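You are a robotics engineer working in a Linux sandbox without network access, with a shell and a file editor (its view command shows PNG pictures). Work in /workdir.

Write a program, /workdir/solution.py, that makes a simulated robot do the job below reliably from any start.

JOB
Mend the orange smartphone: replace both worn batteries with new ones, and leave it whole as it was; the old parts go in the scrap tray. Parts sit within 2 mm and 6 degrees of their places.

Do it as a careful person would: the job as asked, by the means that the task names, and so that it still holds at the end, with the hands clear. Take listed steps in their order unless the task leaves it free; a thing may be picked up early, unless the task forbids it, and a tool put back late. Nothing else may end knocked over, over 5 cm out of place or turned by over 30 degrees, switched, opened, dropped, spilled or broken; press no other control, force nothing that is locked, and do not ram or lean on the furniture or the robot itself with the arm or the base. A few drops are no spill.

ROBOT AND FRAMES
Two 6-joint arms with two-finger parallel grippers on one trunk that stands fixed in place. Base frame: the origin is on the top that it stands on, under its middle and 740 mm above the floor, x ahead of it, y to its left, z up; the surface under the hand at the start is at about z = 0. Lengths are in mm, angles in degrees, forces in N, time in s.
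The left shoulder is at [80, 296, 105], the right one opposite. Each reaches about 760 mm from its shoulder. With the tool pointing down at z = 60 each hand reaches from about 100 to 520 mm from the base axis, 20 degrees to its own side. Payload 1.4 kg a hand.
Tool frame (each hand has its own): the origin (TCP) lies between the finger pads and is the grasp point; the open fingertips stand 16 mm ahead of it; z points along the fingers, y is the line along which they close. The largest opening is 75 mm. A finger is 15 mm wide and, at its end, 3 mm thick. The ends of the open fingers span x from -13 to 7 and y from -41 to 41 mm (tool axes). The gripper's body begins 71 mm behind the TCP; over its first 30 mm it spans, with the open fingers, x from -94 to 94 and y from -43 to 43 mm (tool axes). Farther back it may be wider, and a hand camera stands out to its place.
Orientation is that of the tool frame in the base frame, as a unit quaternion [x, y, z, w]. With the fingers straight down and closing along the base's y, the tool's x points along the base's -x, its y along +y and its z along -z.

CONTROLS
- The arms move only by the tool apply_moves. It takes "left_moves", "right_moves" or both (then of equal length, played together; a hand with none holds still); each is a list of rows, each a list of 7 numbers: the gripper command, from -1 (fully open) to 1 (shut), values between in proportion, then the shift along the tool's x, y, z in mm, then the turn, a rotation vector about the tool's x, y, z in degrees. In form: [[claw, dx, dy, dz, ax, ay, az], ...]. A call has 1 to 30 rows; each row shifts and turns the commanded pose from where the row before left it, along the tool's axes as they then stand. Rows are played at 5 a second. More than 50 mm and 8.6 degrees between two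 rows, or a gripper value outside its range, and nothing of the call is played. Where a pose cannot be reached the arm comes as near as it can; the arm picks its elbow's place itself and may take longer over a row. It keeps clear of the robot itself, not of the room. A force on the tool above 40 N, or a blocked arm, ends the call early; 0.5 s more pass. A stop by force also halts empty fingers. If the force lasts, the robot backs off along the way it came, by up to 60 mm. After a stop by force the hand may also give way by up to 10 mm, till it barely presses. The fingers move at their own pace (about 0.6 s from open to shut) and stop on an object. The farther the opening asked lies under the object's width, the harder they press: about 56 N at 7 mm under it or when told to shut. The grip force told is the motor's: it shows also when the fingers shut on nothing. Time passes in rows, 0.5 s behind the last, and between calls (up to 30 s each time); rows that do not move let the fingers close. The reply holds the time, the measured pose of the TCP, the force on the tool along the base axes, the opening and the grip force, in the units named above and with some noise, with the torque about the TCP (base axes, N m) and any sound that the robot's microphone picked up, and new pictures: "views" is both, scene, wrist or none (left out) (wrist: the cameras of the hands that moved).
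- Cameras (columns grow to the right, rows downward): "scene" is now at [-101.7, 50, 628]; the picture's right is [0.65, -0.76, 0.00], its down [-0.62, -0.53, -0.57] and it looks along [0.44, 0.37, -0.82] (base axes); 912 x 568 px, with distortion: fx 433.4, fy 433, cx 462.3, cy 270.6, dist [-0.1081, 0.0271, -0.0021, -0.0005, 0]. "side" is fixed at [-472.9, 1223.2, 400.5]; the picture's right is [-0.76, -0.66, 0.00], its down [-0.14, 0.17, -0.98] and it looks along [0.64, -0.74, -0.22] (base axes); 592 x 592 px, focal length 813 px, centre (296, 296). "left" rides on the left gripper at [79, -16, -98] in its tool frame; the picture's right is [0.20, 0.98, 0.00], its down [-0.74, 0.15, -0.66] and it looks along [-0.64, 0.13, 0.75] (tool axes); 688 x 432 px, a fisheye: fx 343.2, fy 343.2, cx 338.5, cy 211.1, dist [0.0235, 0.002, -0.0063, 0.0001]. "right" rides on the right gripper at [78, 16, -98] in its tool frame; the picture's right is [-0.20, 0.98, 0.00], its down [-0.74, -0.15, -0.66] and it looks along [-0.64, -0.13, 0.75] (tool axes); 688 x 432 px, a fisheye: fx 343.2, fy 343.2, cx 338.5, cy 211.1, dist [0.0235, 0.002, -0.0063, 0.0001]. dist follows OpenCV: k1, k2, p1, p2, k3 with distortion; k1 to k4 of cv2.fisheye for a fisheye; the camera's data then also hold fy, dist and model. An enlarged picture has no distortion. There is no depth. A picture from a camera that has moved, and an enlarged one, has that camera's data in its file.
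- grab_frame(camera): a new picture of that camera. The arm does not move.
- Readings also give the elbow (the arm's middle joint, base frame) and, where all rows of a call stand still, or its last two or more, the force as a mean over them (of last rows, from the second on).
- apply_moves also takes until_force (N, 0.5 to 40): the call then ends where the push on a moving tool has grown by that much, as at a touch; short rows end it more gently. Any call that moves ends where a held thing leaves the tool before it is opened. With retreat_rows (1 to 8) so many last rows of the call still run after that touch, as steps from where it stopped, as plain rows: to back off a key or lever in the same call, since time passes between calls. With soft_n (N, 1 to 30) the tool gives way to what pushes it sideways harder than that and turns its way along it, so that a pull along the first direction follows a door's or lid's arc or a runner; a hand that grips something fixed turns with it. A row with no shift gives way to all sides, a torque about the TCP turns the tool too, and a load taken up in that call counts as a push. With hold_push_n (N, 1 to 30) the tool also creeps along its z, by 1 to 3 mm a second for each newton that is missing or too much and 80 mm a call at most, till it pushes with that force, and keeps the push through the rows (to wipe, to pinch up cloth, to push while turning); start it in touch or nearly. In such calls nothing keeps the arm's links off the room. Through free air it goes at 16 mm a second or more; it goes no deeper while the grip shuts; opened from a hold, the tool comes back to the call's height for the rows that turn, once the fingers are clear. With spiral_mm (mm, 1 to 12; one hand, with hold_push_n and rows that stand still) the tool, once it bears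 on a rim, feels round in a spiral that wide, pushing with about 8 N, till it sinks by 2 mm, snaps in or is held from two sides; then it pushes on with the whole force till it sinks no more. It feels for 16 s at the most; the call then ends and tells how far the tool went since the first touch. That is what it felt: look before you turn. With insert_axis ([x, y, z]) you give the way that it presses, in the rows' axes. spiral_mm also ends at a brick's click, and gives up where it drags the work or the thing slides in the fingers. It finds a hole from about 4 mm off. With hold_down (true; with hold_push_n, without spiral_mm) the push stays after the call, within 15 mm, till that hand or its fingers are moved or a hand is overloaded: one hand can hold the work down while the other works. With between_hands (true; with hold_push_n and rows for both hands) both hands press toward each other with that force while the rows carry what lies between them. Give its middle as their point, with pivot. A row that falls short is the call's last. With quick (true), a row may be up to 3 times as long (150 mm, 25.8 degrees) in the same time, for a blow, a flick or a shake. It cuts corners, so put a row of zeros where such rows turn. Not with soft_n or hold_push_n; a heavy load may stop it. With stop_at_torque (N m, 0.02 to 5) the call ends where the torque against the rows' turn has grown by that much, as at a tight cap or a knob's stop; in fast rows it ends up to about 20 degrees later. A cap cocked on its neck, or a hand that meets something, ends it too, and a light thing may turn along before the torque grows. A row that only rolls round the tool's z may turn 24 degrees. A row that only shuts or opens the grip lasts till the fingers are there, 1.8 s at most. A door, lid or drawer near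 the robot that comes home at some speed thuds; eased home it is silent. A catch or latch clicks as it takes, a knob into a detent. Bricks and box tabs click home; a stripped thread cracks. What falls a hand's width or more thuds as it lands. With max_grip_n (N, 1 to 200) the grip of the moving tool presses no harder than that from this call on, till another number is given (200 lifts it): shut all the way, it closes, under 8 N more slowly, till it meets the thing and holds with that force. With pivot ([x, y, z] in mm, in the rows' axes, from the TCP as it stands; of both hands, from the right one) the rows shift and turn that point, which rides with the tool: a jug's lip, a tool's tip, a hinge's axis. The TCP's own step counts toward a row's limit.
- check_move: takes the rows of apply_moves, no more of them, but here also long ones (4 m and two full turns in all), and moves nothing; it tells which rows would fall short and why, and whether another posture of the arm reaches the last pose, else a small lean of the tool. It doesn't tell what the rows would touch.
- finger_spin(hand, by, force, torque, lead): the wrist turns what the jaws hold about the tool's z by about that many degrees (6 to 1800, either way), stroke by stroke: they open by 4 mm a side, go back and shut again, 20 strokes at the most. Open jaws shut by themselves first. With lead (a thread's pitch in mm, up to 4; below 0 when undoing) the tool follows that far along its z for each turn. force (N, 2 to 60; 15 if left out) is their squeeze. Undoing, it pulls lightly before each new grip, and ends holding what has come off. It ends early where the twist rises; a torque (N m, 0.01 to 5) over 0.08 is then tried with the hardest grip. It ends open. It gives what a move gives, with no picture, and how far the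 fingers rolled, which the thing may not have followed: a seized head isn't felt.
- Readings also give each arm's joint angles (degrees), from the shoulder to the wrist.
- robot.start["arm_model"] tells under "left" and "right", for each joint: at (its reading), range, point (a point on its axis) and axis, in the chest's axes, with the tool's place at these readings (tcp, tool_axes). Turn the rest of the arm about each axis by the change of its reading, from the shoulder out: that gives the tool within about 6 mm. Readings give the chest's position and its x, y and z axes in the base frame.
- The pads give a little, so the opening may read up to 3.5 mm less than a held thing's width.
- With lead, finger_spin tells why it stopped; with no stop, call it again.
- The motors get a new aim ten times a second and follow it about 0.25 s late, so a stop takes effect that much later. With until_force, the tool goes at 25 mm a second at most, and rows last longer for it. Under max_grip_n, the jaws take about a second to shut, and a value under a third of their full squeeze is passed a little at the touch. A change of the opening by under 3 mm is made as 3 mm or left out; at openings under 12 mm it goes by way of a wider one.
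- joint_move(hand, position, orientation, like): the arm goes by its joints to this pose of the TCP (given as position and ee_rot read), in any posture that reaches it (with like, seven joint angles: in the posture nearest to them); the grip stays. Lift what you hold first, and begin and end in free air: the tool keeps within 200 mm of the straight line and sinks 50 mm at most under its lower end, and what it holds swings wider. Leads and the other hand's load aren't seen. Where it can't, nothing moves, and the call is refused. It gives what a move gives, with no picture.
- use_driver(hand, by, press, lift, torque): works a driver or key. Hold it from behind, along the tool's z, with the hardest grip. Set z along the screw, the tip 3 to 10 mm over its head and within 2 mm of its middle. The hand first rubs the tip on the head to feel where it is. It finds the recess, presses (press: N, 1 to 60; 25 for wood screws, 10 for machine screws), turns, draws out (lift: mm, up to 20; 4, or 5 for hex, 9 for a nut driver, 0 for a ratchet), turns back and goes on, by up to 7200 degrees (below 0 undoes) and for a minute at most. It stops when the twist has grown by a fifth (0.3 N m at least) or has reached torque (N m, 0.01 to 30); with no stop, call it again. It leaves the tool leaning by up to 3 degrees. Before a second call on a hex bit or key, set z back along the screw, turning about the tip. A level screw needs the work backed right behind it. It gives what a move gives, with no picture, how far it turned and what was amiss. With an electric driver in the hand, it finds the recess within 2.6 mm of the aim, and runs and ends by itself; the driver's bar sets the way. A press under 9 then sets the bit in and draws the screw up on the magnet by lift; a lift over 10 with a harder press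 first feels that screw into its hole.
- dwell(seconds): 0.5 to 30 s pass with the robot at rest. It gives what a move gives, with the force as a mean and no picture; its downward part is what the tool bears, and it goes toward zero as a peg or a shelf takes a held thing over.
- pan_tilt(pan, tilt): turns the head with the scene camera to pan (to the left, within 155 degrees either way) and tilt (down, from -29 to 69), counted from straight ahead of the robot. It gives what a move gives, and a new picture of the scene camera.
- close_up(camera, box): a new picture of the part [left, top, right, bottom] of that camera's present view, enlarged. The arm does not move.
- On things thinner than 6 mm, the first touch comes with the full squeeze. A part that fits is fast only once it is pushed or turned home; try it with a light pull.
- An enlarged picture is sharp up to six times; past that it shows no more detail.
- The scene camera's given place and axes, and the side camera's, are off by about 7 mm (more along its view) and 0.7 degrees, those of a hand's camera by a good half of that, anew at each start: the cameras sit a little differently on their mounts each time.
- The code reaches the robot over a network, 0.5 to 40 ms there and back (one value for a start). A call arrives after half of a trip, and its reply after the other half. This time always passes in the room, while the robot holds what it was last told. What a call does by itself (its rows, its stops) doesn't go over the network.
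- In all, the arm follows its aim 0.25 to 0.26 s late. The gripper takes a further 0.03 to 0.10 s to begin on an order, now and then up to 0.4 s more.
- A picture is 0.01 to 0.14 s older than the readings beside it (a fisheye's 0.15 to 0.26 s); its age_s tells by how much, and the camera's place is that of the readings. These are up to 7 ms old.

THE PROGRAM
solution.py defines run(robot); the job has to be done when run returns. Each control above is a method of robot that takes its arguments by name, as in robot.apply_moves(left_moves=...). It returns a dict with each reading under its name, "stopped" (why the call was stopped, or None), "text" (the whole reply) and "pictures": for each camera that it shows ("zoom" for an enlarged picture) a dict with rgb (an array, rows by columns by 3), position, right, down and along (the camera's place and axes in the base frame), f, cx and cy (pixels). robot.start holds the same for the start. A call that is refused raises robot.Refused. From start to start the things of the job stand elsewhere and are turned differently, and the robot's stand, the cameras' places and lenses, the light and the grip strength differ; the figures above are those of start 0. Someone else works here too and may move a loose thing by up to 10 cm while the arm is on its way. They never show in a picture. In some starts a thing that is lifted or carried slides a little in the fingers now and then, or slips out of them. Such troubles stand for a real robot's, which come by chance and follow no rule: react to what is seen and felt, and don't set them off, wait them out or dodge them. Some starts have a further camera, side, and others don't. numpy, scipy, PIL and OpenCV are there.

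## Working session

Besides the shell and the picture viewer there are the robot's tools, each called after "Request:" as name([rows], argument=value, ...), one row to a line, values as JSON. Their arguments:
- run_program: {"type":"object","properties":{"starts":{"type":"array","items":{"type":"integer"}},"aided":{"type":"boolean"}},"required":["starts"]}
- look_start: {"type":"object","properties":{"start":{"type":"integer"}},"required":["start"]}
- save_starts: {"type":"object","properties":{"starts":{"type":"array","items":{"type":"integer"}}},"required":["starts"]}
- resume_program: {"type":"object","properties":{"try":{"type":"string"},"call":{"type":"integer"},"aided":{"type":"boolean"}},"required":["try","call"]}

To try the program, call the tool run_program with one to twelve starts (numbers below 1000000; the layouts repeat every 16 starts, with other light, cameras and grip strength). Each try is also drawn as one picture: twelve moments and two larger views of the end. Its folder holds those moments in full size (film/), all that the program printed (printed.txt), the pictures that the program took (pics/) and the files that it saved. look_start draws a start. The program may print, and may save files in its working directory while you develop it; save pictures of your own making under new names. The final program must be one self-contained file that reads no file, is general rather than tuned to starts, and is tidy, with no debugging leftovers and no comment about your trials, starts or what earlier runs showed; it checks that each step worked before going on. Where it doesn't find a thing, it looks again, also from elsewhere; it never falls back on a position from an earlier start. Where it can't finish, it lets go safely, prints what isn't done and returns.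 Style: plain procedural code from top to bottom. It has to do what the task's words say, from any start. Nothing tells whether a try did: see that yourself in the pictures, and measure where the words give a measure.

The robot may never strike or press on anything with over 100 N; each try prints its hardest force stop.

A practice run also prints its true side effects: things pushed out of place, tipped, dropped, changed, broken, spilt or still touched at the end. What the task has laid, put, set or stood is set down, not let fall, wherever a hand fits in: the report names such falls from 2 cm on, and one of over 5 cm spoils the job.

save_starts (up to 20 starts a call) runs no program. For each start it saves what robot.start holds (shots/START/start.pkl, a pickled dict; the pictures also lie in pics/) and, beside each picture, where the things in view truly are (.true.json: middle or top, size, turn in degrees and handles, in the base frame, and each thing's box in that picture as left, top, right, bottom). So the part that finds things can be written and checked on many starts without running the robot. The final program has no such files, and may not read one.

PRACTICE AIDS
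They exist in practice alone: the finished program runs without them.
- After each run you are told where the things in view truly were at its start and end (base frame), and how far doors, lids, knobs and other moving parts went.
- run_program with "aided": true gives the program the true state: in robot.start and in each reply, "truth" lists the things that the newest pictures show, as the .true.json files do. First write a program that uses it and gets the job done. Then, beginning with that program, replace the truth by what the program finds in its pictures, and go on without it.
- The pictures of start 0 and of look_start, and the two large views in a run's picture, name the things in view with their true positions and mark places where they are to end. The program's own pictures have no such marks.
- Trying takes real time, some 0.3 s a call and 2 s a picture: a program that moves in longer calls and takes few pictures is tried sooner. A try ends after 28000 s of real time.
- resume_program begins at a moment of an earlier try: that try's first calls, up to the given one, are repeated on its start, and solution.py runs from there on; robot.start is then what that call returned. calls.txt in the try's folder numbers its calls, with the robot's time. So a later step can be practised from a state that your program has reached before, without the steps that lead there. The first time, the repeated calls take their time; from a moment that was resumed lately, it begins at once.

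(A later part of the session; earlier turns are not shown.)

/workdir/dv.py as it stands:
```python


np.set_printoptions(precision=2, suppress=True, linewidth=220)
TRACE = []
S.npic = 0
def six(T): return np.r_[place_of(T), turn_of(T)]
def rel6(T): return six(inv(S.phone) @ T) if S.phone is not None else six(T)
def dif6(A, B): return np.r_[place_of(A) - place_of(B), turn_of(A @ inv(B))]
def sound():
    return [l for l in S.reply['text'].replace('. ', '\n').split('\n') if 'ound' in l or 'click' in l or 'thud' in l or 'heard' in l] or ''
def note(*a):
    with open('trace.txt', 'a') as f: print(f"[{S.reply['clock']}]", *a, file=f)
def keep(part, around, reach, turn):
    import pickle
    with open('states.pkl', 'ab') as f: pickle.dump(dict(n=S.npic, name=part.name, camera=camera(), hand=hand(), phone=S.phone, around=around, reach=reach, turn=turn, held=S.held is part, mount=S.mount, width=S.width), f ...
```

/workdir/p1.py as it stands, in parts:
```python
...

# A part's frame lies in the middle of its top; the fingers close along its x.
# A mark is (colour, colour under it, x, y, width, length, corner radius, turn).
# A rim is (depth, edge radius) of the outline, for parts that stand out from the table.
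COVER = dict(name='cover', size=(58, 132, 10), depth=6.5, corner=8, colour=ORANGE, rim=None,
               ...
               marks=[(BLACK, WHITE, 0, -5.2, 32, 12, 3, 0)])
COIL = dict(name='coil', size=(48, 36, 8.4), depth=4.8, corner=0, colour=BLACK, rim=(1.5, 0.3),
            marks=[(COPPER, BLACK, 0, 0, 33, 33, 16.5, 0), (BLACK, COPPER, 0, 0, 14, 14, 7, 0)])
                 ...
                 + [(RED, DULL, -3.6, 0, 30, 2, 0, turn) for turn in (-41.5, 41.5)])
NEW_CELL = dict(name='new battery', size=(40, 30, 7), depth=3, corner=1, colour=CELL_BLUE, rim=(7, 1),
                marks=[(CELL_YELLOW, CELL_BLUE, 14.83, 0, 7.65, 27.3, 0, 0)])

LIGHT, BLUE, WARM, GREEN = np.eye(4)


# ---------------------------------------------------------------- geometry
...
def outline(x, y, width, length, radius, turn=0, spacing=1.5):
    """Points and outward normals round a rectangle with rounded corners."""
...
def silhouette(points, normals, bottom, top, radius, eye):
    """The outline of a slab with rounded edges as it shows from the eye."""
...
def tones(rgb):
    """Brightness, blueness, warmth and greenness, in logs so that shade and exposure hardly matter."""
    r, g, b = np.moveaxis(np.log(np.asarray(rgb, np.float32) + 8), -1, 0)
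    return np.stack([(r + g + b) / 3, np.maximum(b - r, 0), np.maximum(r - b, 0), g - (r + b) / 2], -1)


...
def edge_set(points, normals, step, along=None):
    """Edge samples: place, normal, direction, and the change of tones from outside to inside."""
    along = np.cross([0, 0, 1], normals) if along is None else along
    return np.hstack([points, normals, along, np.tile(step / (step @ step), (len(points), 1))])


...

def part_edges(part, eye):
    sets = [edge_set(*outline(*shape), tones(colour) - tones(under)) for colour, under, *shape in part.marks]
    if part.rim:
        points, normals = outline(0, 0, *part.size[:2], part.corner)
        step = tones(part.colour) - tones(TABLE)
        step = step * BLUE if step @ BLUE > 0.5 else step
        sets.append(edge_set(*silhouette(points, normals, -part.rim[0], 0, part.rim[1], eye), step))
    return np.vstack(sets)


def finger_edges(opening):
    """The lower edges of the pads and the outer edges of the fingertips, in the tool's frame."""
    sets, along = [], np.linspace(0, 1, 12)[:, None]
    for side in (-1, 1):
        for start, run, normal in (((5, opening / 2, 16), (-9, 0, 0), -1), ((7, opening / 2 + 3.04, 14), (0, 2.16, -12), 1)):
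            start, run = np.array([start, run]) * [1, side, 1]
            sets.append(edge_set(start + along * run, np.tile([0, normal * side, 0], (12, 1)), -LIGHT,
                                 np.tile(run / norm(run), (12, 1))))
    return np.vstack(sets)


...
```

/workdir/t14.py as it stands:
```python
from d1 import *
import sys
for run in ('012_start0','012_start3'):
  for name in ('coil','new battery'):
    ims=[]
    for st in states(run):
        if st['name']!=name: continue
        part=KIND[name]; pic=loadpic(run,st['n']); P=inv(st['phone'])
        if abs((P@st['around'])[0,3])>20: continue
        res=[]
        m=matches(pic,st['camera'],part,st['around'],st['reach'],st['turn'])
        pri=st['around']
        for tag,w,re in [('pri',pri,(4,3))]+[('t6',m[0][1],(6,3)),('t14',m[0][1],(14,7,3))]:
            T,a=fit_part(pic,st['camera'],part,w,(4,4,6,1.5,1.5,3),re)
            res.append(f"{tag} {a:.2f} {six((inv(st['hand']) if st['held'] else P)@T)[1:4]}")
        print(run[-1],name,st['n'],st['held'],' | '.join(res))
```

View /workdir/tmp/a.png

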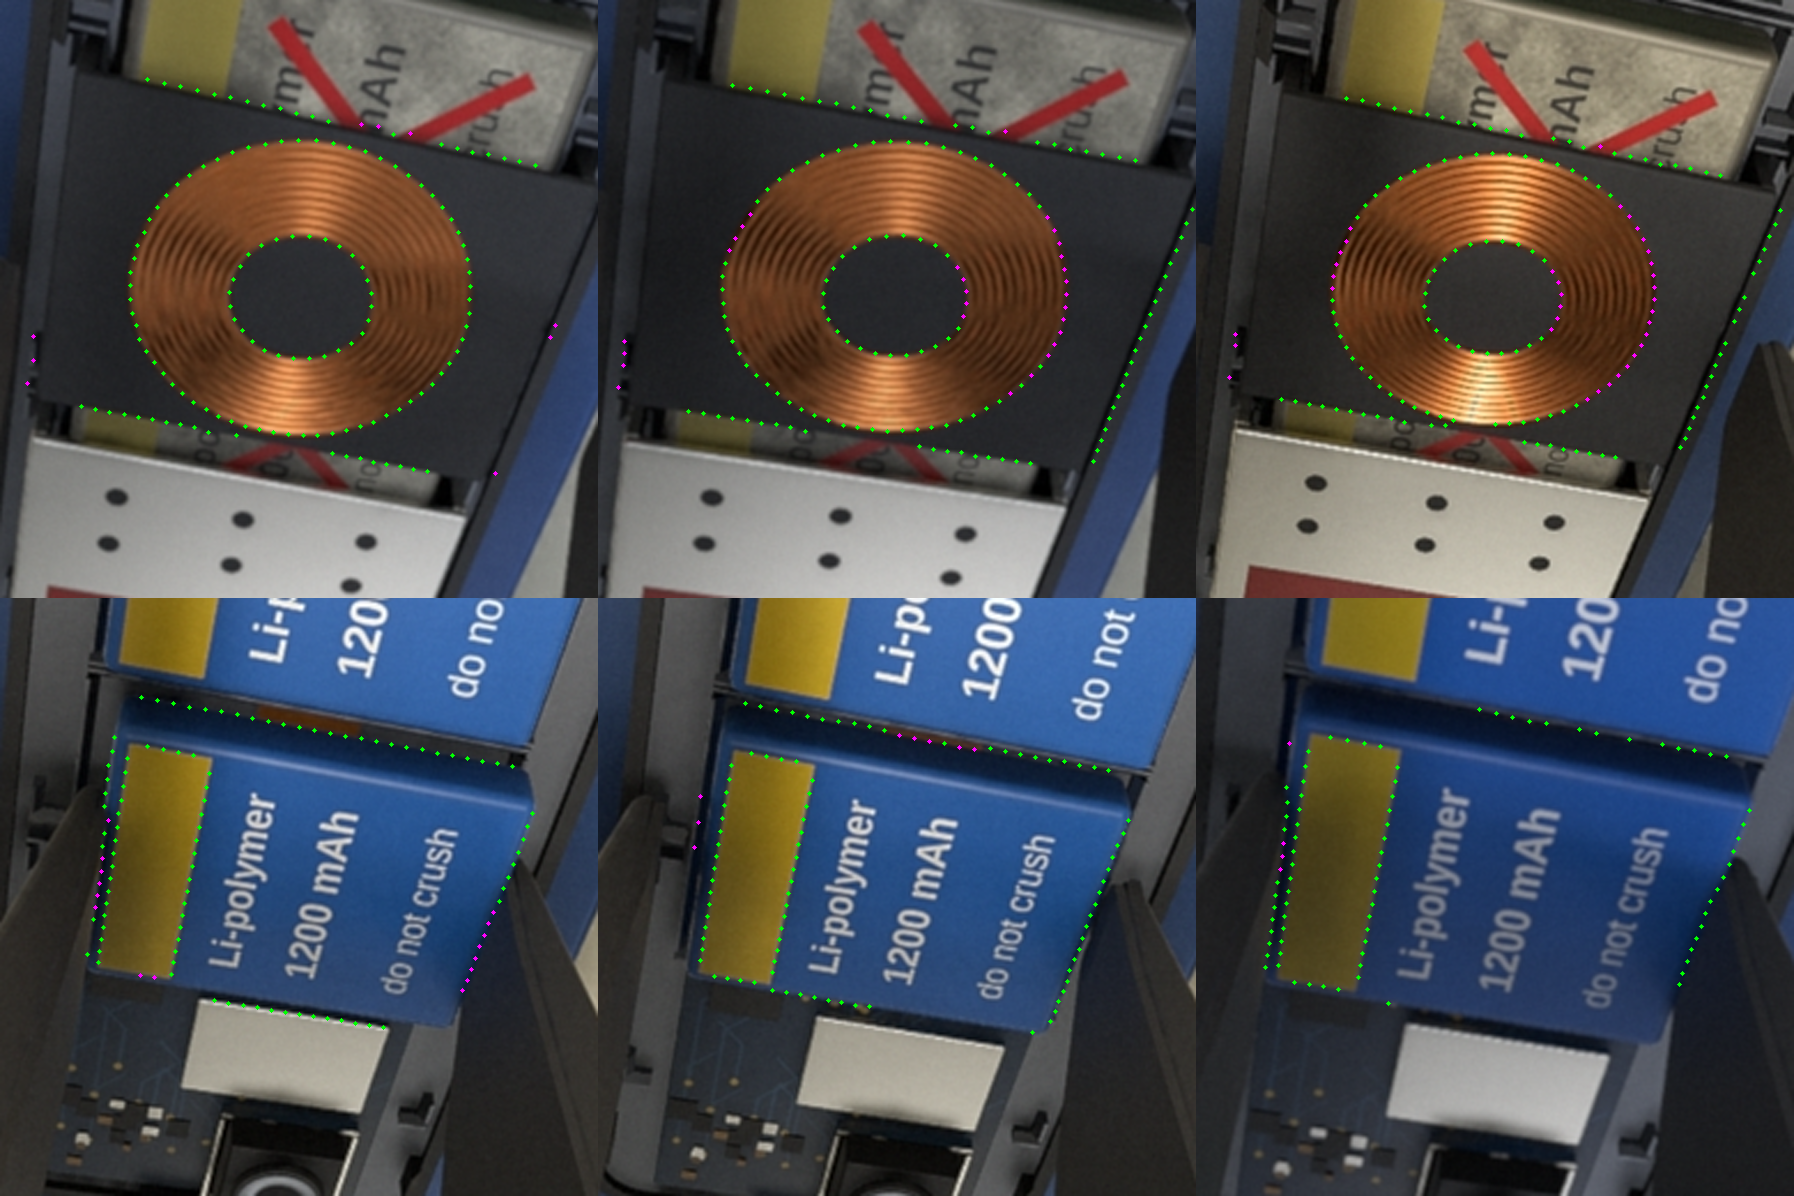

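```bash
cd /workdir && python3 - <<'E'
s=open('p1.py').read()
old=s[s.index("def part_edges"):s.index("def finger_edges")]
new='''def part_edges(part, eye):
    sets = [edge_set(*outline(*shape), tones(colour) - tones(under)) for colour, under, *shape in part.marks]
    if part.rim:
        radius, axes, step = part.rim
        points, normals = outline(0, 0, *part.size[:2], 0)
        clear = (np.sum((eye - points) * normals, 1) < 10) & (abs(normals[:, axes]).max(1) > 0.5)
        sets.append(edge_set(*silhouette(points[clear], normals[clear], -part.size[2], 0, radius, eye), step))
    return np.vstack(sets)


'''
s=s.replace(old,new)
s=s.replace("rim=(1.5, 0.3)","rim=(0.3, [1], -LIGHT)").replace("rim=(7, 1)","rim=(1, [0, 1], 1.2 * BLUE)")
s=s.replace("LIGHT, BLUE, WARM, GREEN = np.eye(4)\n\n","",1)
s=s.replace("# A part's frame lies","LIGHT, BLUE = np.eye(4)[:2]\n\n# A part's frame lies")
s=s.replace("# A rim is (depth, edge radius) of the outline, for parts that stand out from the table.","# A rim is (edge radius, axes, change of tones) of the sides that stand out from what lies behind them.")
import re
s=re.sub(r" corner=\d+,","",s)
open('p1.py','w').write(s)
E
sed -n 1,36p p1.py; python3 t14.py | cut -c1-200 | awk 'NR%2==1'
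```

```text
from itertools import combinations_with_replacement
from types import SimpleNamespace

import cv2
import numpy as np
from numpy.linalg import inv, norm
from scipy.spatial.transform import Rotation

# ---------------------------------------------------------------- the things

TABLE, BLACK, ORANGE, COPPER = (190, 188, 175), (52, 52, 54), (205, 100, 48), (175, 95, 45)
WHITE, METAL, RED, GREEN_MAT = (195, 193, 180), (175, 175, 168), (170, 45, 45), (62, 135, 90)
CELL_BLUE, CELL_YELLOW, DULL, DULL_YELLOW = (45, 100, 185), (205, 180, 55), (135, 128, 105), (130, 115, 52)

LIGHT, BLUE = np.eye(4)[:2]

# A part's frame lies in the middle of its top; the fingers close along its x.
# A mark is (colour, colour under it, x, y, width, length, corner radius, turn).
# A rim is (edge radius, axes, change of tones) of the sides that stand out from what lies behind them.
COVER = dict(name='cover', size=(58, 132, 10), depth=6.5, colour=ORANGE, rim=None,
             marks=[(BLACK, ORANGE, 0, -14, 40, 78, 5, 0), (BLACK, ORANGE, 0, 51, 38, 20, 4, 0)])
SPEAKER = dict(name='speaker', size=(48, 26, 8.4), depth=4.8, colour=WHITE, rim=None,
               marks=[(BLACK, WHITE, 0, -5.2, 32, 12, 3, 0)])
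COIL = dict(name='coil', size=(48, 36, 8.4), depth=4.8, colour=BLACK, rim=(0.3, [1], -LIGHT),
            marks=[(COPPER, BLACK, 0, 0, 33, 33, 16.5, 0), (BLACK, COPPER, 0, 0, 14, 14, 7, 0)])
SHIELD = dict(name='shield', size=(48, 30, 8.4), depth=4.8, colour=METAL, rim=None,
              marks=[(RED, METAL, 0, 9.5, 40, 7, 0, 0)]
              + [(BLACK, METAL, x, y, 2.3, 2.3, 1.15, 0) for x in (-14, 0, 14) for y in (-9, -2)])
WORN_CELL = dict(name='worn battery', size=(40, 30, 7), depth=3, colour=DULL, rim=None,
                 marks=[(DULL_YELLOW, DULL, 14.83, 0, 7.65, 27.3, 0, 0)]
                 + [(RED, DULL, -3.6, 0, 30, 2, 0, turn) for turn in (-41.5, 41.5)])
NEW_CELL = dict(name='new battery', size=(40, 30, 7), depth=3, colour=CELL_BLUE, rim=(1, [0, 1], 1.2 * BLUE),
                marks=[(CELL_YELLOW, CELL_BLUE, 14.83, 0, 7.65, 27.3, 0, 0)])


# ---------------------------------------------------------------- geometry
0 coil 19 False pri 0.93 [-11.1   30.77  -0.15] | t6 0.93 [-11.1   30.77  -0.15] | t14 0.93 [-11.1   30.78  -0.15]
0 coil 21 False pri 0.89 [-11.21  30.77  -0.04] | t6 0.89 [-11.21  30.78  -0.04] | t14 0.89 [-11.19  30.74  -0.02]
0 coil 23 False pri 0.89 [-11.19  30.8   -0.16] | t6 0.88 [-11.11  30.68   0.01] | t14 0.87 [-11.15  30.73  -0.03]
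0 coil 25 False pri 0.83 [-11.38  31.07  -0.37] | t6 0.83 [-11.3   30.94  -0.21] | t14 0.75 [-11.96  31.96   0.31]
0 coil 27 True pri 0.87 [1.19 3.4  1.92] | t6 0.89 [1.28 3.26 2.08] | t14 0.89 [1.28 3.26 2.08]
0 new battery 77 True pri 0.79 [-3.75  0.91  0.28] | t6 0.80 [-3.85  1.06  0.18] | t14 0.79 [-3.71  0.83  0.37]
0 new battery 79 True pri 0.75 [-4.6   2.22 -0.68] | t6 0.76 [-4.66  2.3  -0.69] | t14 0.75 [-4.64  2.28 -0.7 ]
0 new battery 81 True pri 0.71 [-4.5   2.09 -0.65] | t6 0.71 [-4.51  2.09 -0.64] | t14 0.71 [-4.5   2.08 -0.63]
0 new battery 83 True pri 0.77 [-4.46  2.01 -0.56] | t6 0.75 [-4.46  2.01 -0.55] | t14 0.76 [-4.46  2.   -0.55]
0 new battery 85 False pri 0.83 [-26.51  28.83  -0.78] | t6 0.84 [-26.49  28.8   -0.71] | t14 0.83 [-26.51  28.82  -0.73]
0 new battery 87 False pri 0.00 [184.23  17.38   0.22] | t6 0.90 [181.32  16.15   0.3 ] | t14 0.90 [181.33  16.15   0.31]
0 new battery 89 False pri 0.84 [180.13  17.72   0.43] | t6 0.83 [180.13  17.72   0.37] | t14 0.83 [180.13  17.73   0.38]
0 new battery 91 False pri 0.83 [180.53  17.46   0.34] | t6 0.82 [180.55  17.45   0.32] | t14 0.82 [180.55  17.44   0.33]
0 new battery 93 False pri 0.76 [181.22  17.56   0.43] | t6 0.76 [181.25  17.54   0.38] | t14 0.76 [181.24  17.55   0.39]
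0 new battery 95 True pri 0.57 [ 0.42  3.82 -0.47] | t6 0.60 [ 0.4   3.78 -0.66] | t14 0.60 [ 0.41  3.77 -0.69]
0 new battery 97 True pri 0.76 [ 0.8   3.34 -0.07] | t6 0.76 [ 0.76  3.42 -0.24] | t14 0.75 [ 0.77  3.39 -0.34]
0 new battery 99 True pri 0.69 [0.95 3.81 2.13] | t6 0.77 [1.25 3.42 1.78] | t14 0.73 [1.03 3.71 2.23]
0 new battery 101 True pri 0.77 [0.8  3.31 0.49] | t6 0.76 [0.78 3.31 0.57] | t14 0.76 [0.79 3.3  0.61]
0 new battery 103 True pri 0.81 [0.73 3.42 0.17] | t6 0.81 [0.73 3.41 0.19] | t14 0.79 [0.78 3.34 0.25]
0 new battery 105 True pri 0.70 [0.56 3.62 0.26] | t6 0.70 [0.73 3.56 0.36] | t14 0.71 [0.82 3.43 0.37]
3 coil 26 False pri 0.90 [-10.86  30.33   0.14] | t6 0.90 [-10.86  30.33   0.14] | t14 0.91 [-10.93  30.43   0.16]
3 coil 28 False pri 0.90 [-10.81  30.2    0.38] | t6 0.90 [-10.82  30.22   0.36] | t14 0.90 [-10.82  30.22   0.36]
3 coil 30 False pri 0.89 [-10.82  30.24   0.3 ] | t6 0.89 [-10.83  30.26   0.28] | t14 0.89 [-10.86  30.3    0.28]
3 coil 32 False pri 0.87 [-10.87  30.32   0.27] | t6 0.87 [-10.89  30.36   0.24] | t14 0.90 [-10.95  30.44   0.21]
3 coil 34 True pri 0.87 [2.61 1.73 1.19] | t6 0.88 [2.74 1.54 1.38] | t14 0.85 [2.3  2.16 1.69]
3 new battery 78 True pri 0.89 [-2.81  5.08  0.33] | t6 0.89 [-2.8   5.08  0.33] | t14 0.89 [-2.8   5.07  0.33]
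3 new battery 80 True pri 0.86 [-2.72  4.94 -0.02] | t6 0.87 [-2.73  4.96 -0.01] | t14 0.87 [-2.72  4.95 -0.01]
3 new battery 82 True pri 0.88 [-2.72  4.93  0.03] | t6 0.88 [-2.71  4.92  0.03] | t14 0.88 [-2.69  4.89  0.04]
3 new battery 84 False pri 0.80 [-26.79  29.12  -0.6 ] | t6 0.80 [-26.78  29.06  -0.55] | t14 0.80 [-26.77  29.05  -0.55]
3 new battery 96 True pri 0.81 [-0.31  3.59  0.01] | t6 0.82 [-0.31  3.62 -0.1 ] | t14 0.84 [-0.36  3.69 -0.15]
3 new battery 98 True pri 0.72 [-0.17  4.2   2.8 ] | t6 0.70 [-0.24  4.29  2.83] | t14 0.70 [-0.26  4.31  2.85]
3 new battery 100 True pri 0.81 [-0.28  3.59  0.07] | t6 0.81 [-0.25  3.53  0.24] | t14 0.81 [-0.25  3.53  0.25]
3 new battery 102 True pri 0.81 [-0.38  3.7  -0.04] | t6 0.81 [-0.53  3.91 -0.16] | t14 0.81 [-0.39  3.72 -0.07]
3 new battery 104 True pri 0.81 [-0.37  3.69 -0.05] | t6 0.83 [-0.36  3.68 -0.08] | t14 0.84 [-0.35  3.68 -0.07]
3 new battery 106 True pri 0.84 [-0.23  3.45  0.42] | t6 0.85 [-0.39  3.74 -0.07] | t14 0.85 [-0.36  3.69 -0.04]
3 new battery 108 True pri 0.84 [-0.41  3.76 -0.15] | t6 0.84 [-0.42  3.77 -0.16] | t14 0.84 [-0.44  3.79 -0.17]
3 new battery 110 True pri 0.84 [-0.38  3.72 -0.07] | t6 0.86 [-0.41  3.77 -0.15] | t14 0.86 [-0.43  3.79 -0.15]
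3 new battery 112 True pri 0.87 [-0.45  3.8  -0.08] | t6 0.86 [-0.44  3.78 -0.05] | t14 0.86 [-0.43  3.77 -0.05]
3 new battery 114 True pri 0.86 [-0.34  3.67 -0.02] | t6 0.87 [-0.35  3.7  -0.09] | t14 0.87 [-0.38  3.74 -0.11]
3 new battery 116 True pri 0.83 [-0.32  3.64 -0.06] | t6 0.83 [-0.33  3.66 -0.07] | t14 0.83 [-0.34  3.67 -0.08]
3 new battery 118 True pri 0.84 [-0.43  3.77 -0.1 ] | t6 0.84 [-0.43  3.77 -0.11] | t14 0.84 [-0.43  3.78 -0.11]
3 new battery 120 True pri 0.84 [-0.42  3.77 -0.07] | t6 0.84 [-0.43  3.77 -0.06] | t14 0.84 [-0.43  3.77 -0.07]
3 new battery 122 True pri 0.74 [-0.62  3.92 -0.11] | t6 0.69 [0.7  3.3  2.25] | t14 0.70 [0.68 3.34 2.31]
```

```bash
cd /workdir && ls && cat mk.sh && wc -l p1.py p2.py p3.py dv.py && cat p1.py
```

```text
bundle.py
d1.py
dev.py
dv.py
e1.py
e2.py
e3.py
e4.py
e5.py
lib0.py
mk.sh
mont.py
p1.py
p2.py
p3.py
p3x.py
pics
res.py
runs
shots
sil.py
solution.py
sq.py
start0
t1.py
t10.py
t11.py
t12.py
t13.py
t14.py
t15.py
t2.py
t3.py
t4.py
t5.py
t6.py
t7.py
t8.py
t9.py
tmp
tr.sh
v1.py
vis0.py
#!/bin/bash
cat "$@" > solution.py
  281 p1.py
  130 p2.py
  345 p3.py
   15 dv.py
  771 total
from itertools import combinations_with_replacement
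from types import SimpleNamespace

import cv2
import numpy as np
from numpy.linalg import inv, norm
from scipy.spatial.transform import Rotation

# ---------------------------------------------------------------- the things

TABLE, BLACK, ORANGE, COPPER = (190, 188, 175), (52, 52, 54), (205, 100, 48), (175, 95, 45)
WHITE, METAL, RED, GREEN_MAT = (195, 193, 180), (175, 175, 168), (170, 45, 45), (62, 135, 90)
CELL_BLUE, CELL_YELLOW, DULL, DULL_YELLOW = (45, 100, 185), (205, 180, 55), (135, 128, 105), (130, 115, 52)

LIGHT, BLUE = np.eye(4)[:2]

# A part's frame lies in the middle of its top; the fingers close along its x.
# A mark is (colour, colour under it, x, y, width, length, corner radius, turn).
# A rim is (edge radius, axes, change of tones) of the sides that stand out from what lies behind them.
COVER = dict(name='cover', size=(58, 132, 10), depth=6.5, colour=ORANGE, rim=None,
             marks=[(BLACK, ORANGE, 0, -14, 40, 78, 5, 0), (BLACK, ORANGE, 0, 51, 38, 20, 4, 0)])
SPEAKER = dict(name='speaker', size=(48, 26, 8.4), depth=4.8, colour=WHITE, rim=None,
               marks=[(BLACK, WHITE, 0, -5.2, 32, 12, 3, 0)])
COIL = dict(name='coil', size=(48, 36, 8.4), depth=4.8, colour=BLACK, rim=(0.3, [1], -LIGHT),
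            marks=[(COPPER, BLACK, 0, 0, 33, 33, 16.5, 0), (BLACK, COPPER, 0, 0, 14, 14, 7, 0)])
SHIELD = dict(name='shield', size=(48, 30, 8.4), depth=4.8, colour=METAL, rim=None,
              marks=[(RED, METAL, 0, 9.5, 40, 7, 0, 0)]
              + [(BLACK, METAL, x, y, 2.3, 2.3, 1.15, 0) for x in (-14, 0, 14) for y in (-9, -2)])
WORN_CELL = dict(name='worn battery', size=(40, 30, 7), depth=3, colour=DULL, rim=None,
                 marks=[(DULL_YELLOW, DULL, 14.83, 0, 7.65, 27.3, 0, 0)]
                 + [(RED, DULL, -3.6, 0, 30, 2, 0, turn) for turn in (-41.5, 41.5)])
NEW_CELL = dict(name='new battery', size=(40, 30, 7), depth=3, colour=CELL_BLUE, rim=(1, [0, 1], 1.2 * BLUE),
                marks=[(CELL_YELLOW, CELL_BLUE, 14.83, 0, 7.65, 27.3, 0, 0)])


# ---------------------------------------------------------------- geometry

def pose(place=(0, 0, 0), turn=(0, 0, 0)):
    T = np.eye(4)
    T[:3, :3] = Rotation.from_rotvec(turn, degrees=True).as_matrix()
    T[:3, 3] = place
    return T


def level(place, yaw):
    return pose(place, (0, 0, yaw))


def place_of(T):
    return T[:3, 3].copy()


def turn_of(T):
    return Rotation.from_matrix(T[:3, :3]).as_rotvec(degrees=True)


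def yaw_of(T):
    return np.degrees(np.arctan2(T[1, 0], T[0, 0]))


def tilt_of(T):
    return np.degrees(np.arccos(np.clip(T[2, 2], -1, 1)))


def wrap(angle):
    return (angle + 180) % 360 - 180


def apply(T, points):
    return np.asarray(points, float) @ T[:3, :3].T + T[:3, 3]


def outline(x, y, width, length, radius, turn=0, spacing=1.5):
    """Points and outward normals round a rectangle with rounded corners."""
    points, normals = [], []
    half = np.array([width, length, 0]) / 2
    for quarter in range(4):
        out, along = level((0, 0, 0), 90 * quarter)[:3, :2].T
        straight = abs(along) @ half - max(radius, 1)
        count = round(2 * straight / spacing)
        for i in range(count):
            normals.append(out)
            points.append(out * half + along * straight * ((2 * i + 1) / count - 1))
        count = max(round(radius * np.pi / 2 / spacing), 2) if radius > 1 else 0
        for i in range(count):
            angle = (i + 0.5) / count * np.pi / 2
            normals.append(out * np.cos(angle) + along * np.sin(angle))
            points.append((out + along) * (half - radius) + radius * normals[-1])
    T = level((x, y, 0), turn)
    return apply(T, points), np.array(normals) @ T[:3, :3].T


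def silhouette(points, normals, bottom, top, radius, eye):
    """The outline of a slab with rounded edges as it shows from the eye."""
    points = points - radius * normals
    faces_eye = np.sum((eye - points) * normals, 1) > radius
    points[:, 2] = np.where(faces_eye, bottom + radius, top - radius)
    out = np.cross(np.cross([0, 0, 1], normals), eye - points)
    out *= (np.sign(np.sum(out * normals, 1)) / norm(out, axis=1))[:, None]
    return points + radius * out, normals


# ---------------------------------------------------------------- pictures

def camera_pose(pic):
    T = pose(pic['position'])
    T[:3, :3] = Rotation.from_matrix(np.array([pic['right'], pic['down'], pic['along']]).T).as_matrix()
    return T


def pixels(pic, points):
    """Where points, given in the camera's frame, show in its picture."""
    xy = points[..., :2] / np.maximum(points[..., 2:], 1)
    if pic.get('model') == 'radial':
        r2 = np.minimum(np.sum(xy * xy, -1, keepdims=True), 4)
        xy = xy * (1 + pic['dist'][0] * r2 + pic['dist'][1] * r2 ** 2)
    return xy * pic['f'] + [pic['cx'], pic['cy']]


def tones(rgb):
    """Brightness, blueness, warmth and greenness, in logs so that shade and exposure hardly matter."""
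    r, g, b = np.moveaxis(np.log(np.asarray(rgb, np.float32) + 8), -1, 0)
    return np.stack([(r + g + b) / 3, np.maximum(b - r, 0), np.maximum(r - b, 0), g - (r + b) / 2], -1)


def top_view(pic, camera, plane, reach, scale=1.0):
    """The picture as seen square on a plane; columns run along the plane's x, rows along its y."""
    steps = np.arange(-round(reach * scale), round(reach * scale) + 1) / scale
    x, y = np.meshgrid(steps, steps)
    at = pixels(pic, apply(inv(camera) @ plane, np.dstack([x, y, 0 * x]))).astype(np.float32)
    return cv2.remap(pic['soft'], at[..., 0], at[..., 1], cv2.INTER_LINEAR, borderValue=TABLE)


def soften(pic):
    return dict(pic, soft=cv2.GaussianBlur(pic['rgb'].astype(np.float32), (0, 0), 0.7))


def edge_set(points, normals, step, along=None):
    """Edge samples: place, normal, direction, and the change of tones from outside to inside."""
    along = np.cross([0, 0, 1], normals) if along is None else along
    return np.hstack([points, normals, along, np.tile(step / (step @ step), (len(points), 1))])


def plate_edges(eye):
    """The blue clamp plate and its sliding jaw, in the phone's frame."""
    plate = silhouette(*outline(0, 0, 84, 200.2, 0, spacing=3), 4.6, 8.9, 1.9, eye)
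    points, normals = silhouette(*outline(0, -73.5, 34.75, 11.9, 0), 19.2, 21.2, 0.5, eye)
    free = normals[:, 1] < 0.5
    return np.vstack([edge_set(*plate, 0.7 * BLUE), edge_set(points[free], normals[free], 0.7 * LIGHT - 0.5 * BLUE)])


def part_edges(part, eye):
    sets = [edge_set(*outline(*shape), tones(colour) - tones(under)) for colour, under, *shape in part.marks]
    if part.rim:
        radius, axes, step = part.rim
        points, normals = outline(0, 0, *part.size[:2], 0)
        clear = (np.sum((eye - points) * normals, 1) < 10) & (abs(normals[:, axes]).max(1) > 0.5)
        sets.append(edge_set(*silhouette(points[clear], normals[clear], -part.size[2], 0, radius, eye), step))
    return np.vstack(sets)


def finger_edges(opening):
    """The lower edges of the pads and the outer edges of the fingertips, in the tool's frame."""
    sets, along = [], np.linspace(0, 1, 12)[:, None]
    for side in (-1, 1):
        for start, run, normal in (((5, opening / 2, 16), (-9, 0, 0), -1), ((7, opening / 2 + 3.04, 14), (0, 2.16, -12), 1)):
            start, run = np.array([start, run]) * [1, side, 1]
            sets.append(edge_set(start + along * run, np.tile([0, normal * side, 0], (12, 1)), -LIGHT,
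                                 np.tile(run / norm(run), (12, 1))))
    return np.vstack(sets)


def find_edges(pic, seen_from, edges, reach):
    """Looks across each edge sample, up to reach pixels, for its change of tones."""
    points, normals, along, steps = np.split(edges, [3, 6, 9], 1)
    at = pixels(pic, apply(seen_from, points))
    along = pixels(pic, apply(seen_from, points + 0.1 * along)) - at
    along /= norm(along, axis=1)[:, None]
    across = along[:, ::-1] * [1, -1]
    across *= np.sign(np.sum(across * (pixels(pic, apply(seen_from, points + 0.1 * normals)) - at), 1))[:, None]
    offsets = np.arange(-reach - 4, reach + 5)
    colours = 0
    for aside in (-1.5, 0, 1.5):
        line = (at[:, None] + offsets[:, None] * across[:, None] + aside * along[:, None]).astype(np.float32)
        colours += cv2.remap(pic['soft'], line[..., 0], line[..., 1], cv2.INTER_LINEAR, borderMode=cv2.BORDER_REPLICATE) / 3
    height = np.sum(tones(colours) * steps[:, None], 2)
    drop = np.lib.stride_tricks.sliding_window_view(height, 9, 1) @ [0, 0.3, 0.4, 0.3, 0, -0.3, -0.4, -0.3, 0]
    best = np.argmax(drop * (1 - 0.4 * (offsets[4:-4] / reach) ** 2), 1)
    rows = np.arange(len(edges))
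    window = colours[rows[:, None], best[:, None] + np.arange(9)]
    outside = window[:, -2:].mean(1, keepdims=True)
    change = window[:, :2].mean(1, keepdims=True) - outside
    inside_share = np.sum((window[:, 1:-1] - outside) * change, 2) / np.maximum(np.sum(change ** 2, 2), 1)
    found = at + (offsets[best + 4] - 3.5 + np.clip(inside_share, 0, 1).sum(1))[:, None] * across
    in_view = (found > 4).all(1) & (found < np.array(pic['rgb'].shape[1::-1]) - 5).all(1)
    return found, across, in_view & (drop[rows, best] > 0.35)


def fit(pic, before, after, edges_for, spread, reaches):
    """Finds the small shift with which before @ shift @ after lays a model on the picture.

    Returns the shift and the share of the model's edges that then agree with the picture."""
    x, spread = np.zeros(6), np.array(spread, float)
    for reach in reaches:
        seen_from = before @ pose(x[:3], x[3:]) @ after
        edges = edges_for(place_of(inv(seen_from)))
        found, across, good = find_edges(pic, seen_from, edges, reach)

        def misses(v):
            at = pixels(pic, apply(before @ pose(v[:3], v[3:]) @ after, edges[good, :3]))
            return np.sum((at - found[good]) * across[good], 1)

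        for i in range(8):
            miss = misses(x)
            slope = np.array([misses(x + 1e-3 * unit) - miss for unit in np.eye(6)]) / 1e-3
            weighted = slope / (1 + (miss / max(reach * 0.65 ** i, 1)) ** 2) ** 2
            x = x - np.linalg.solve(weighted @ slope.T + np.diag(spread ** -2), weighted @ miss + x / spread ** 2)
    fit.dbg = (found, good, misses(x), np.sqrt(np.diag(inv(weighted @ slope.T + np.diag(spread ** -2)))))  # DEV
    return pose(x[:3], x[3:]), np.sum(abs(misses(x)) < 1.2) / len(edges)


def fit_part(pic, camera, part, guess, spread, reaches):
    shift, agreed = fit(pic, inv(camera) @ guess, np.eye(4), lambda eye: part_edges(part, eye), spread, reaches)
    return guess @ shift, agreed


def coloured_area(pic, camera, around, reach, is_colour, size):
    """Pose of the patch of a colour, whole or in two pieces, that best fits a size; its x runs along its length."""
    mask = is_colour(*np.moveaxis(tones(top_view(pic, camera, around, reach)), -1, 0)).astype(np.uint8)
    mask = cv2.morphologyEx(mask, cv2.MORPH_OPEN, np.ones((3, 3), np.uint8))
    pieces = [c for c in cv2.findContours(mask, cv2.RETR_EXTERNAL, cv2.CHAIN_APPROX_SIMPLE)[0] if cv2.contourArea(c) > 350]
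    best, least = None, 35
    for pair in combinations_with_replacement(pieces, 2):
        middle, sides, angle = cv2.minAreaRect(np.vstack(pair))
        miss = abs(max(sides) - size[0]) + abs(min(sides) - size[1])
        if miss < least:
            yaw = (angle + 90 * (sides[0] < sides[1]) + 90) % 180 - 90
            best, least = around @ level((*(np.array(middle) - reach), 0), yaw), miss
    return best


def is_red(light, blue, warm, green):
    return (warm > 0.6) & (green < -0.25)


def is_green(light, blue, warm, green):
    return (green > 0.3) & (blue < 0.7) & (warm < 0.3)


def template(part):
    """The part's top, painted at one pixel to the millimetre."""
    half = np.array(part.size[:2]) // 2 - 1
    image = np.full((*(4 * (2 * half[::-1] + 1)), 3), part.colour, np.float32)
    for colour, _, *shape in part.marks:
        corners = (outline(*shape, spacing=0.3)[0][:, :2] + half) * 4 + 1.5
        cv2.fillPoly(image, [np.round(corners).astype(np.int32)], colour)
    return tones(cv2.GaussianBlur(cv2.resize(image, None, fx=0.25, fy=0.25, interpolation=cv2.INTER_AREA), (0, 0), 0.8))


def matches(pic, camera, part, around, reach, turn):
    """Likeness and pose of the places that look most like the part, within reach and turn of a pose."""
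    wanted = template(part)
    margin = max(wanted.shape) // 2
    found = []
    for yaw in sorted(np.arange(-turn, turn + 1, 6), key=abs):
        plane = level(place_of(around), yaw_of(around) + yaw)
        view = tones(cv2.GaussianBlur(top_view(pic, camera, plane, reach + margin), (0, 0), 0.6))
        product = cv2.matchTemplate(view, wanted - wanted.mean((0, 1)), cv2.TM_CCORR)
        area = wanted.shape[1::-1]
        cut = tuple(slice(n // 2, -(n // 2)) for n in wanted.shape[:2])
        variance = (cv2.blur(view ** 2, area) - cv2.blur(view, area) ** 2).sum(2)[cut]
        likeness = 2 * product / np.prod(area) / (variance + wanted.var((0, 1)).sum())
        for _ in range(3):
            _, best, _, at = cv2.minMaxLoc(likeness)
            found.append((best, plane @ pose((*(np.array(at) - np.array(likeness.shape[::-1]) // 2), 0))))
            cv2.circle(likeness, at, 20, -1, -1)
    kept = []
    for best, where in sorted(found, key=lambda match: -match[0]):
        if best > 0.45 and all(norm(place_of(where) - place_of(other)) > 20 for _, other in kept):
            kept.append((best, where))
    return kept[:4]
```

```bash
cd /workdir && cat p2.py && cat dv.py && cat tr.sh
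```

```text
# ---------------------------------------------------------------- the arm

# The hand's frame lies between the fingertips, z up, x along the closing line; the camera looks along its y.
TIP = pose((0.75, 0, 16), np.array([180, -180, 0]) / np.sqrt(2))
NEAR_VIEW, WIDE_VIEW = [180, 0, 500, 320], [128, 0, 560, 432]
S = SimpleNamespace()


class Setback(Exception):
    """A step did not work."""


def remember(reply):
    S.read = pose(reply['left_position'], Rotation.from_quat(reply['left_ee_rot']).as_rotvec(degrees=True)) @ TIP
    S.width = reply['left_gripper_width']
    S.reply = reply
    return reply


def polar(place):
    """Distance and direction of a place from the arm's upright axis."""
    x, y = place[:2] - S.axis
    return np.hypot(x, y), np.degrees(np.arctan2(y, x))


def from_polar(radius, direction, height):
    return np.r_[S.axis + apply(level((0, 0, 0), direction), (radius, 0, 0))[:2], height]


def slant_at(T):
    """The error of the read orientation, which turns with the arm."""
    swing = level((0, 0, 0), polar(place_of(T))[1])[:3, :3]
    return swing @ S.slant @ swing.T


def hand():
    """Where the hand truly is: the reading, put right by what the camera last showed."""
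    T = pose(place_of(S.read) + S.offset)
    T[:3, :3] = slant_at(S.read) @ S.read[:3, :3]
    return T


def as_read(T):
    read = pose(place_of(T) - S.offset)
    read[:3, :3] = slant_at(read).T @ T[:3, :3]
    return read


def correct_hand(T):
    swing = level((0, 0, 0), polar(place_of(S.read))[1])[:3, :3]
    S.offset = place_of(T) - place_of(S.read)
    S.slant = swing.T @ T[:3, :3] @ S.read[:3, :3].T @ swing


def shifted(T, by):
    return pose(by) @ T


def follow(path, **options):
    """Plays one row for each hand pose of the path."""
    tools = [S.read @ inv(TIP)] + [as_read(T) @ inv(TIP) for T in path]
    steps = [inv(a) @ b for a, b in zip(tools, tools[1:])]
    rows = [[float(v) for v in (1 - S.opening / 37.5, *place_of(step), *turn_of(step))] for step in steps]
    for first in range(0, len(rows), 30):
        remember(S.robot.apply_moves(left_moves=rows[first:first + 30], **options))
        note('move', len(rows), options, S.reply['stopped'], 'F', S.reply['left_wrist_force'], 'w', S.width, 'hand', rel6(hand()), 'err', dif6(hand(), path[-1]), sound())  # DEV
        if S.reply['stopped']:
            break
    return S.reply['stopped']


def line(start, goal, stride):
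    turn = turn_of(inv(start) @ goal)
    shift = place_of(goal) - place_of(start)
    count = int(max(norm(shift) / stride, norm(turn) / 6)) + 1
    return [shifted(start, shift * i / count) @ pose(turn=turn * i / count) for i in range(1, count + 1)]


def within_reach(T):
    """Leans a hand pose outward where the wrist could not bend far enough to point straight down."""
    radius, direction = polar(place_of(T))
    for lean in np.arange(0, 40, 1.0):
        wrist = np.array([radius - 18, T[2, 3] - 105]) + 256 * np.array([-np.sin(np.radians(lean)), np.cos(np.radians(lean))])
        span = norm(wrist)
        bend = np.arccos(np.clip((span ** 2 + 252 ** 2 - 264 ** 2) / (2 * span * 252), -1, 1))
        if np.degrees(np.arctan2(wrist[1], wrist[0]) - bend) - lean < 5:
            break
    leaning = pose(turn=apply(level((0, 0, 0), direction), (0, -lean, 0))) @ T
    leaning[:3, 3] = T[:3, 3]
    return leaning


def roll_of(T):
    """The angle of the last wrist joint for a hand pose."""
    return wrap(yaw_of(T) + 90 - polar(place_of(T))[1])


def swing(goal):
    """Moves the hand on an arc about the arm's axis, so that it stays within its reach and its roll."""
    start = hand()
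    a, b = (np.array([*polar(place_of(T)), T[2, 3], roll_of(T)]) for T in (start, goal))
    count = int(max(abs(b - a) / [25, min(1400 / max(a[0], b[0]), 6), 25, 12])) + 1
    corners = [start]
    for i in range(1, count):
        radius, direction, height, roll = a + (b - a) * i / count
        corners.append(within_reach(level(from_polar(radius, direction, height), roll + direction - 90)))
    corners.append(goal)
    return follow([T for here, there in zip(corners, corners[1:]) for T in line(here, there, 40)])


def look(box=NEAR_VIEW):
    """A picture from the hand's camera."""
    S.pic = soften(S.robot.close_up(camera='left', box=box)['pictures']['zoom'])
    S.npic += 1  # DEV
    return S.pic


def camera():
    return hand() @ S.mount


def see_plate(spread=(2, 2, 2, 0.4, 0.4, 0.4), reaches=(20, 8, 4)):
    """Puts the hand's pose right from the clamp plate in the last picture."""
    shift, agreed = fit(S.pic, inv(S.mount), inv(hand()) @ S.phone, plate_edges, spread, reaches)
    if agreed > 0.25:
        correct_hand(hand() @ inv(shift))
    note('plate pic', S.npic, round(agreed, 2), 'hand', rel6(hand()), 'jump', six(inv(shift)), 'sd', fit.dbg[3])  # DEV
    return agreed > 0.25


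np.set_printoptions(precision=2, suppress=True, linewidth=220)
TRACE = []
S.npic = 0
def six(T): return np.r_[place_of(T), turn_of(T)]
def rel6(T): return six(inv(S.phone) @ T) if S.phone is not None else six(T)
def dif6(A, B): return np.r_[place_of(A) - place_of(B), turn_of(A @ inv(B))]
def sound():
    return [l for l in S.reply['text'].replace('. ', '\n').split('\n') if 'ound' in l or 'click' in l or 'thud' in l or 'heard' in l] or ''
def note(*a):
    with open('trace.txt', 'a') as f: print(f"[{S.reply['clock']}]", *a, file=f)
def keep(part, around, reach, turn):
    import pickle
    with open('states.pkl', 'ab') as f: pickle.dump(dict(n=S.npic, name=part.name, camera=camera(), hand=hand(), phone=S.phone, around=around, reach=reach, turn=turn, held=S.held is part, mount=S.mount, width=S.width), f)
#!/bin/bash
# tr.sh run from to
awk -v a=${2:-0} -v b=${3:-99999} '{ if (match($0,/^\[[0-9.]+\]/)) t=substr($0,2,RLENGTH-2)+0; if (t>=a && t<=b) print }' runs/$1/trace.txt | sed -E 's/ sd \[.*//; s/stopped in row ([0-9]+) \(left hand\): the force on the tool changed by as much as was asked; the commanded pose now lies on the row.s line, as far along as the tool got/TOUCH@\1/; s/ +/ /g; s/\[ /[/g; s/ \]/]/g; s/.until_force.: /uf/; s/ None F/ F/' | cut -c1-230
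```

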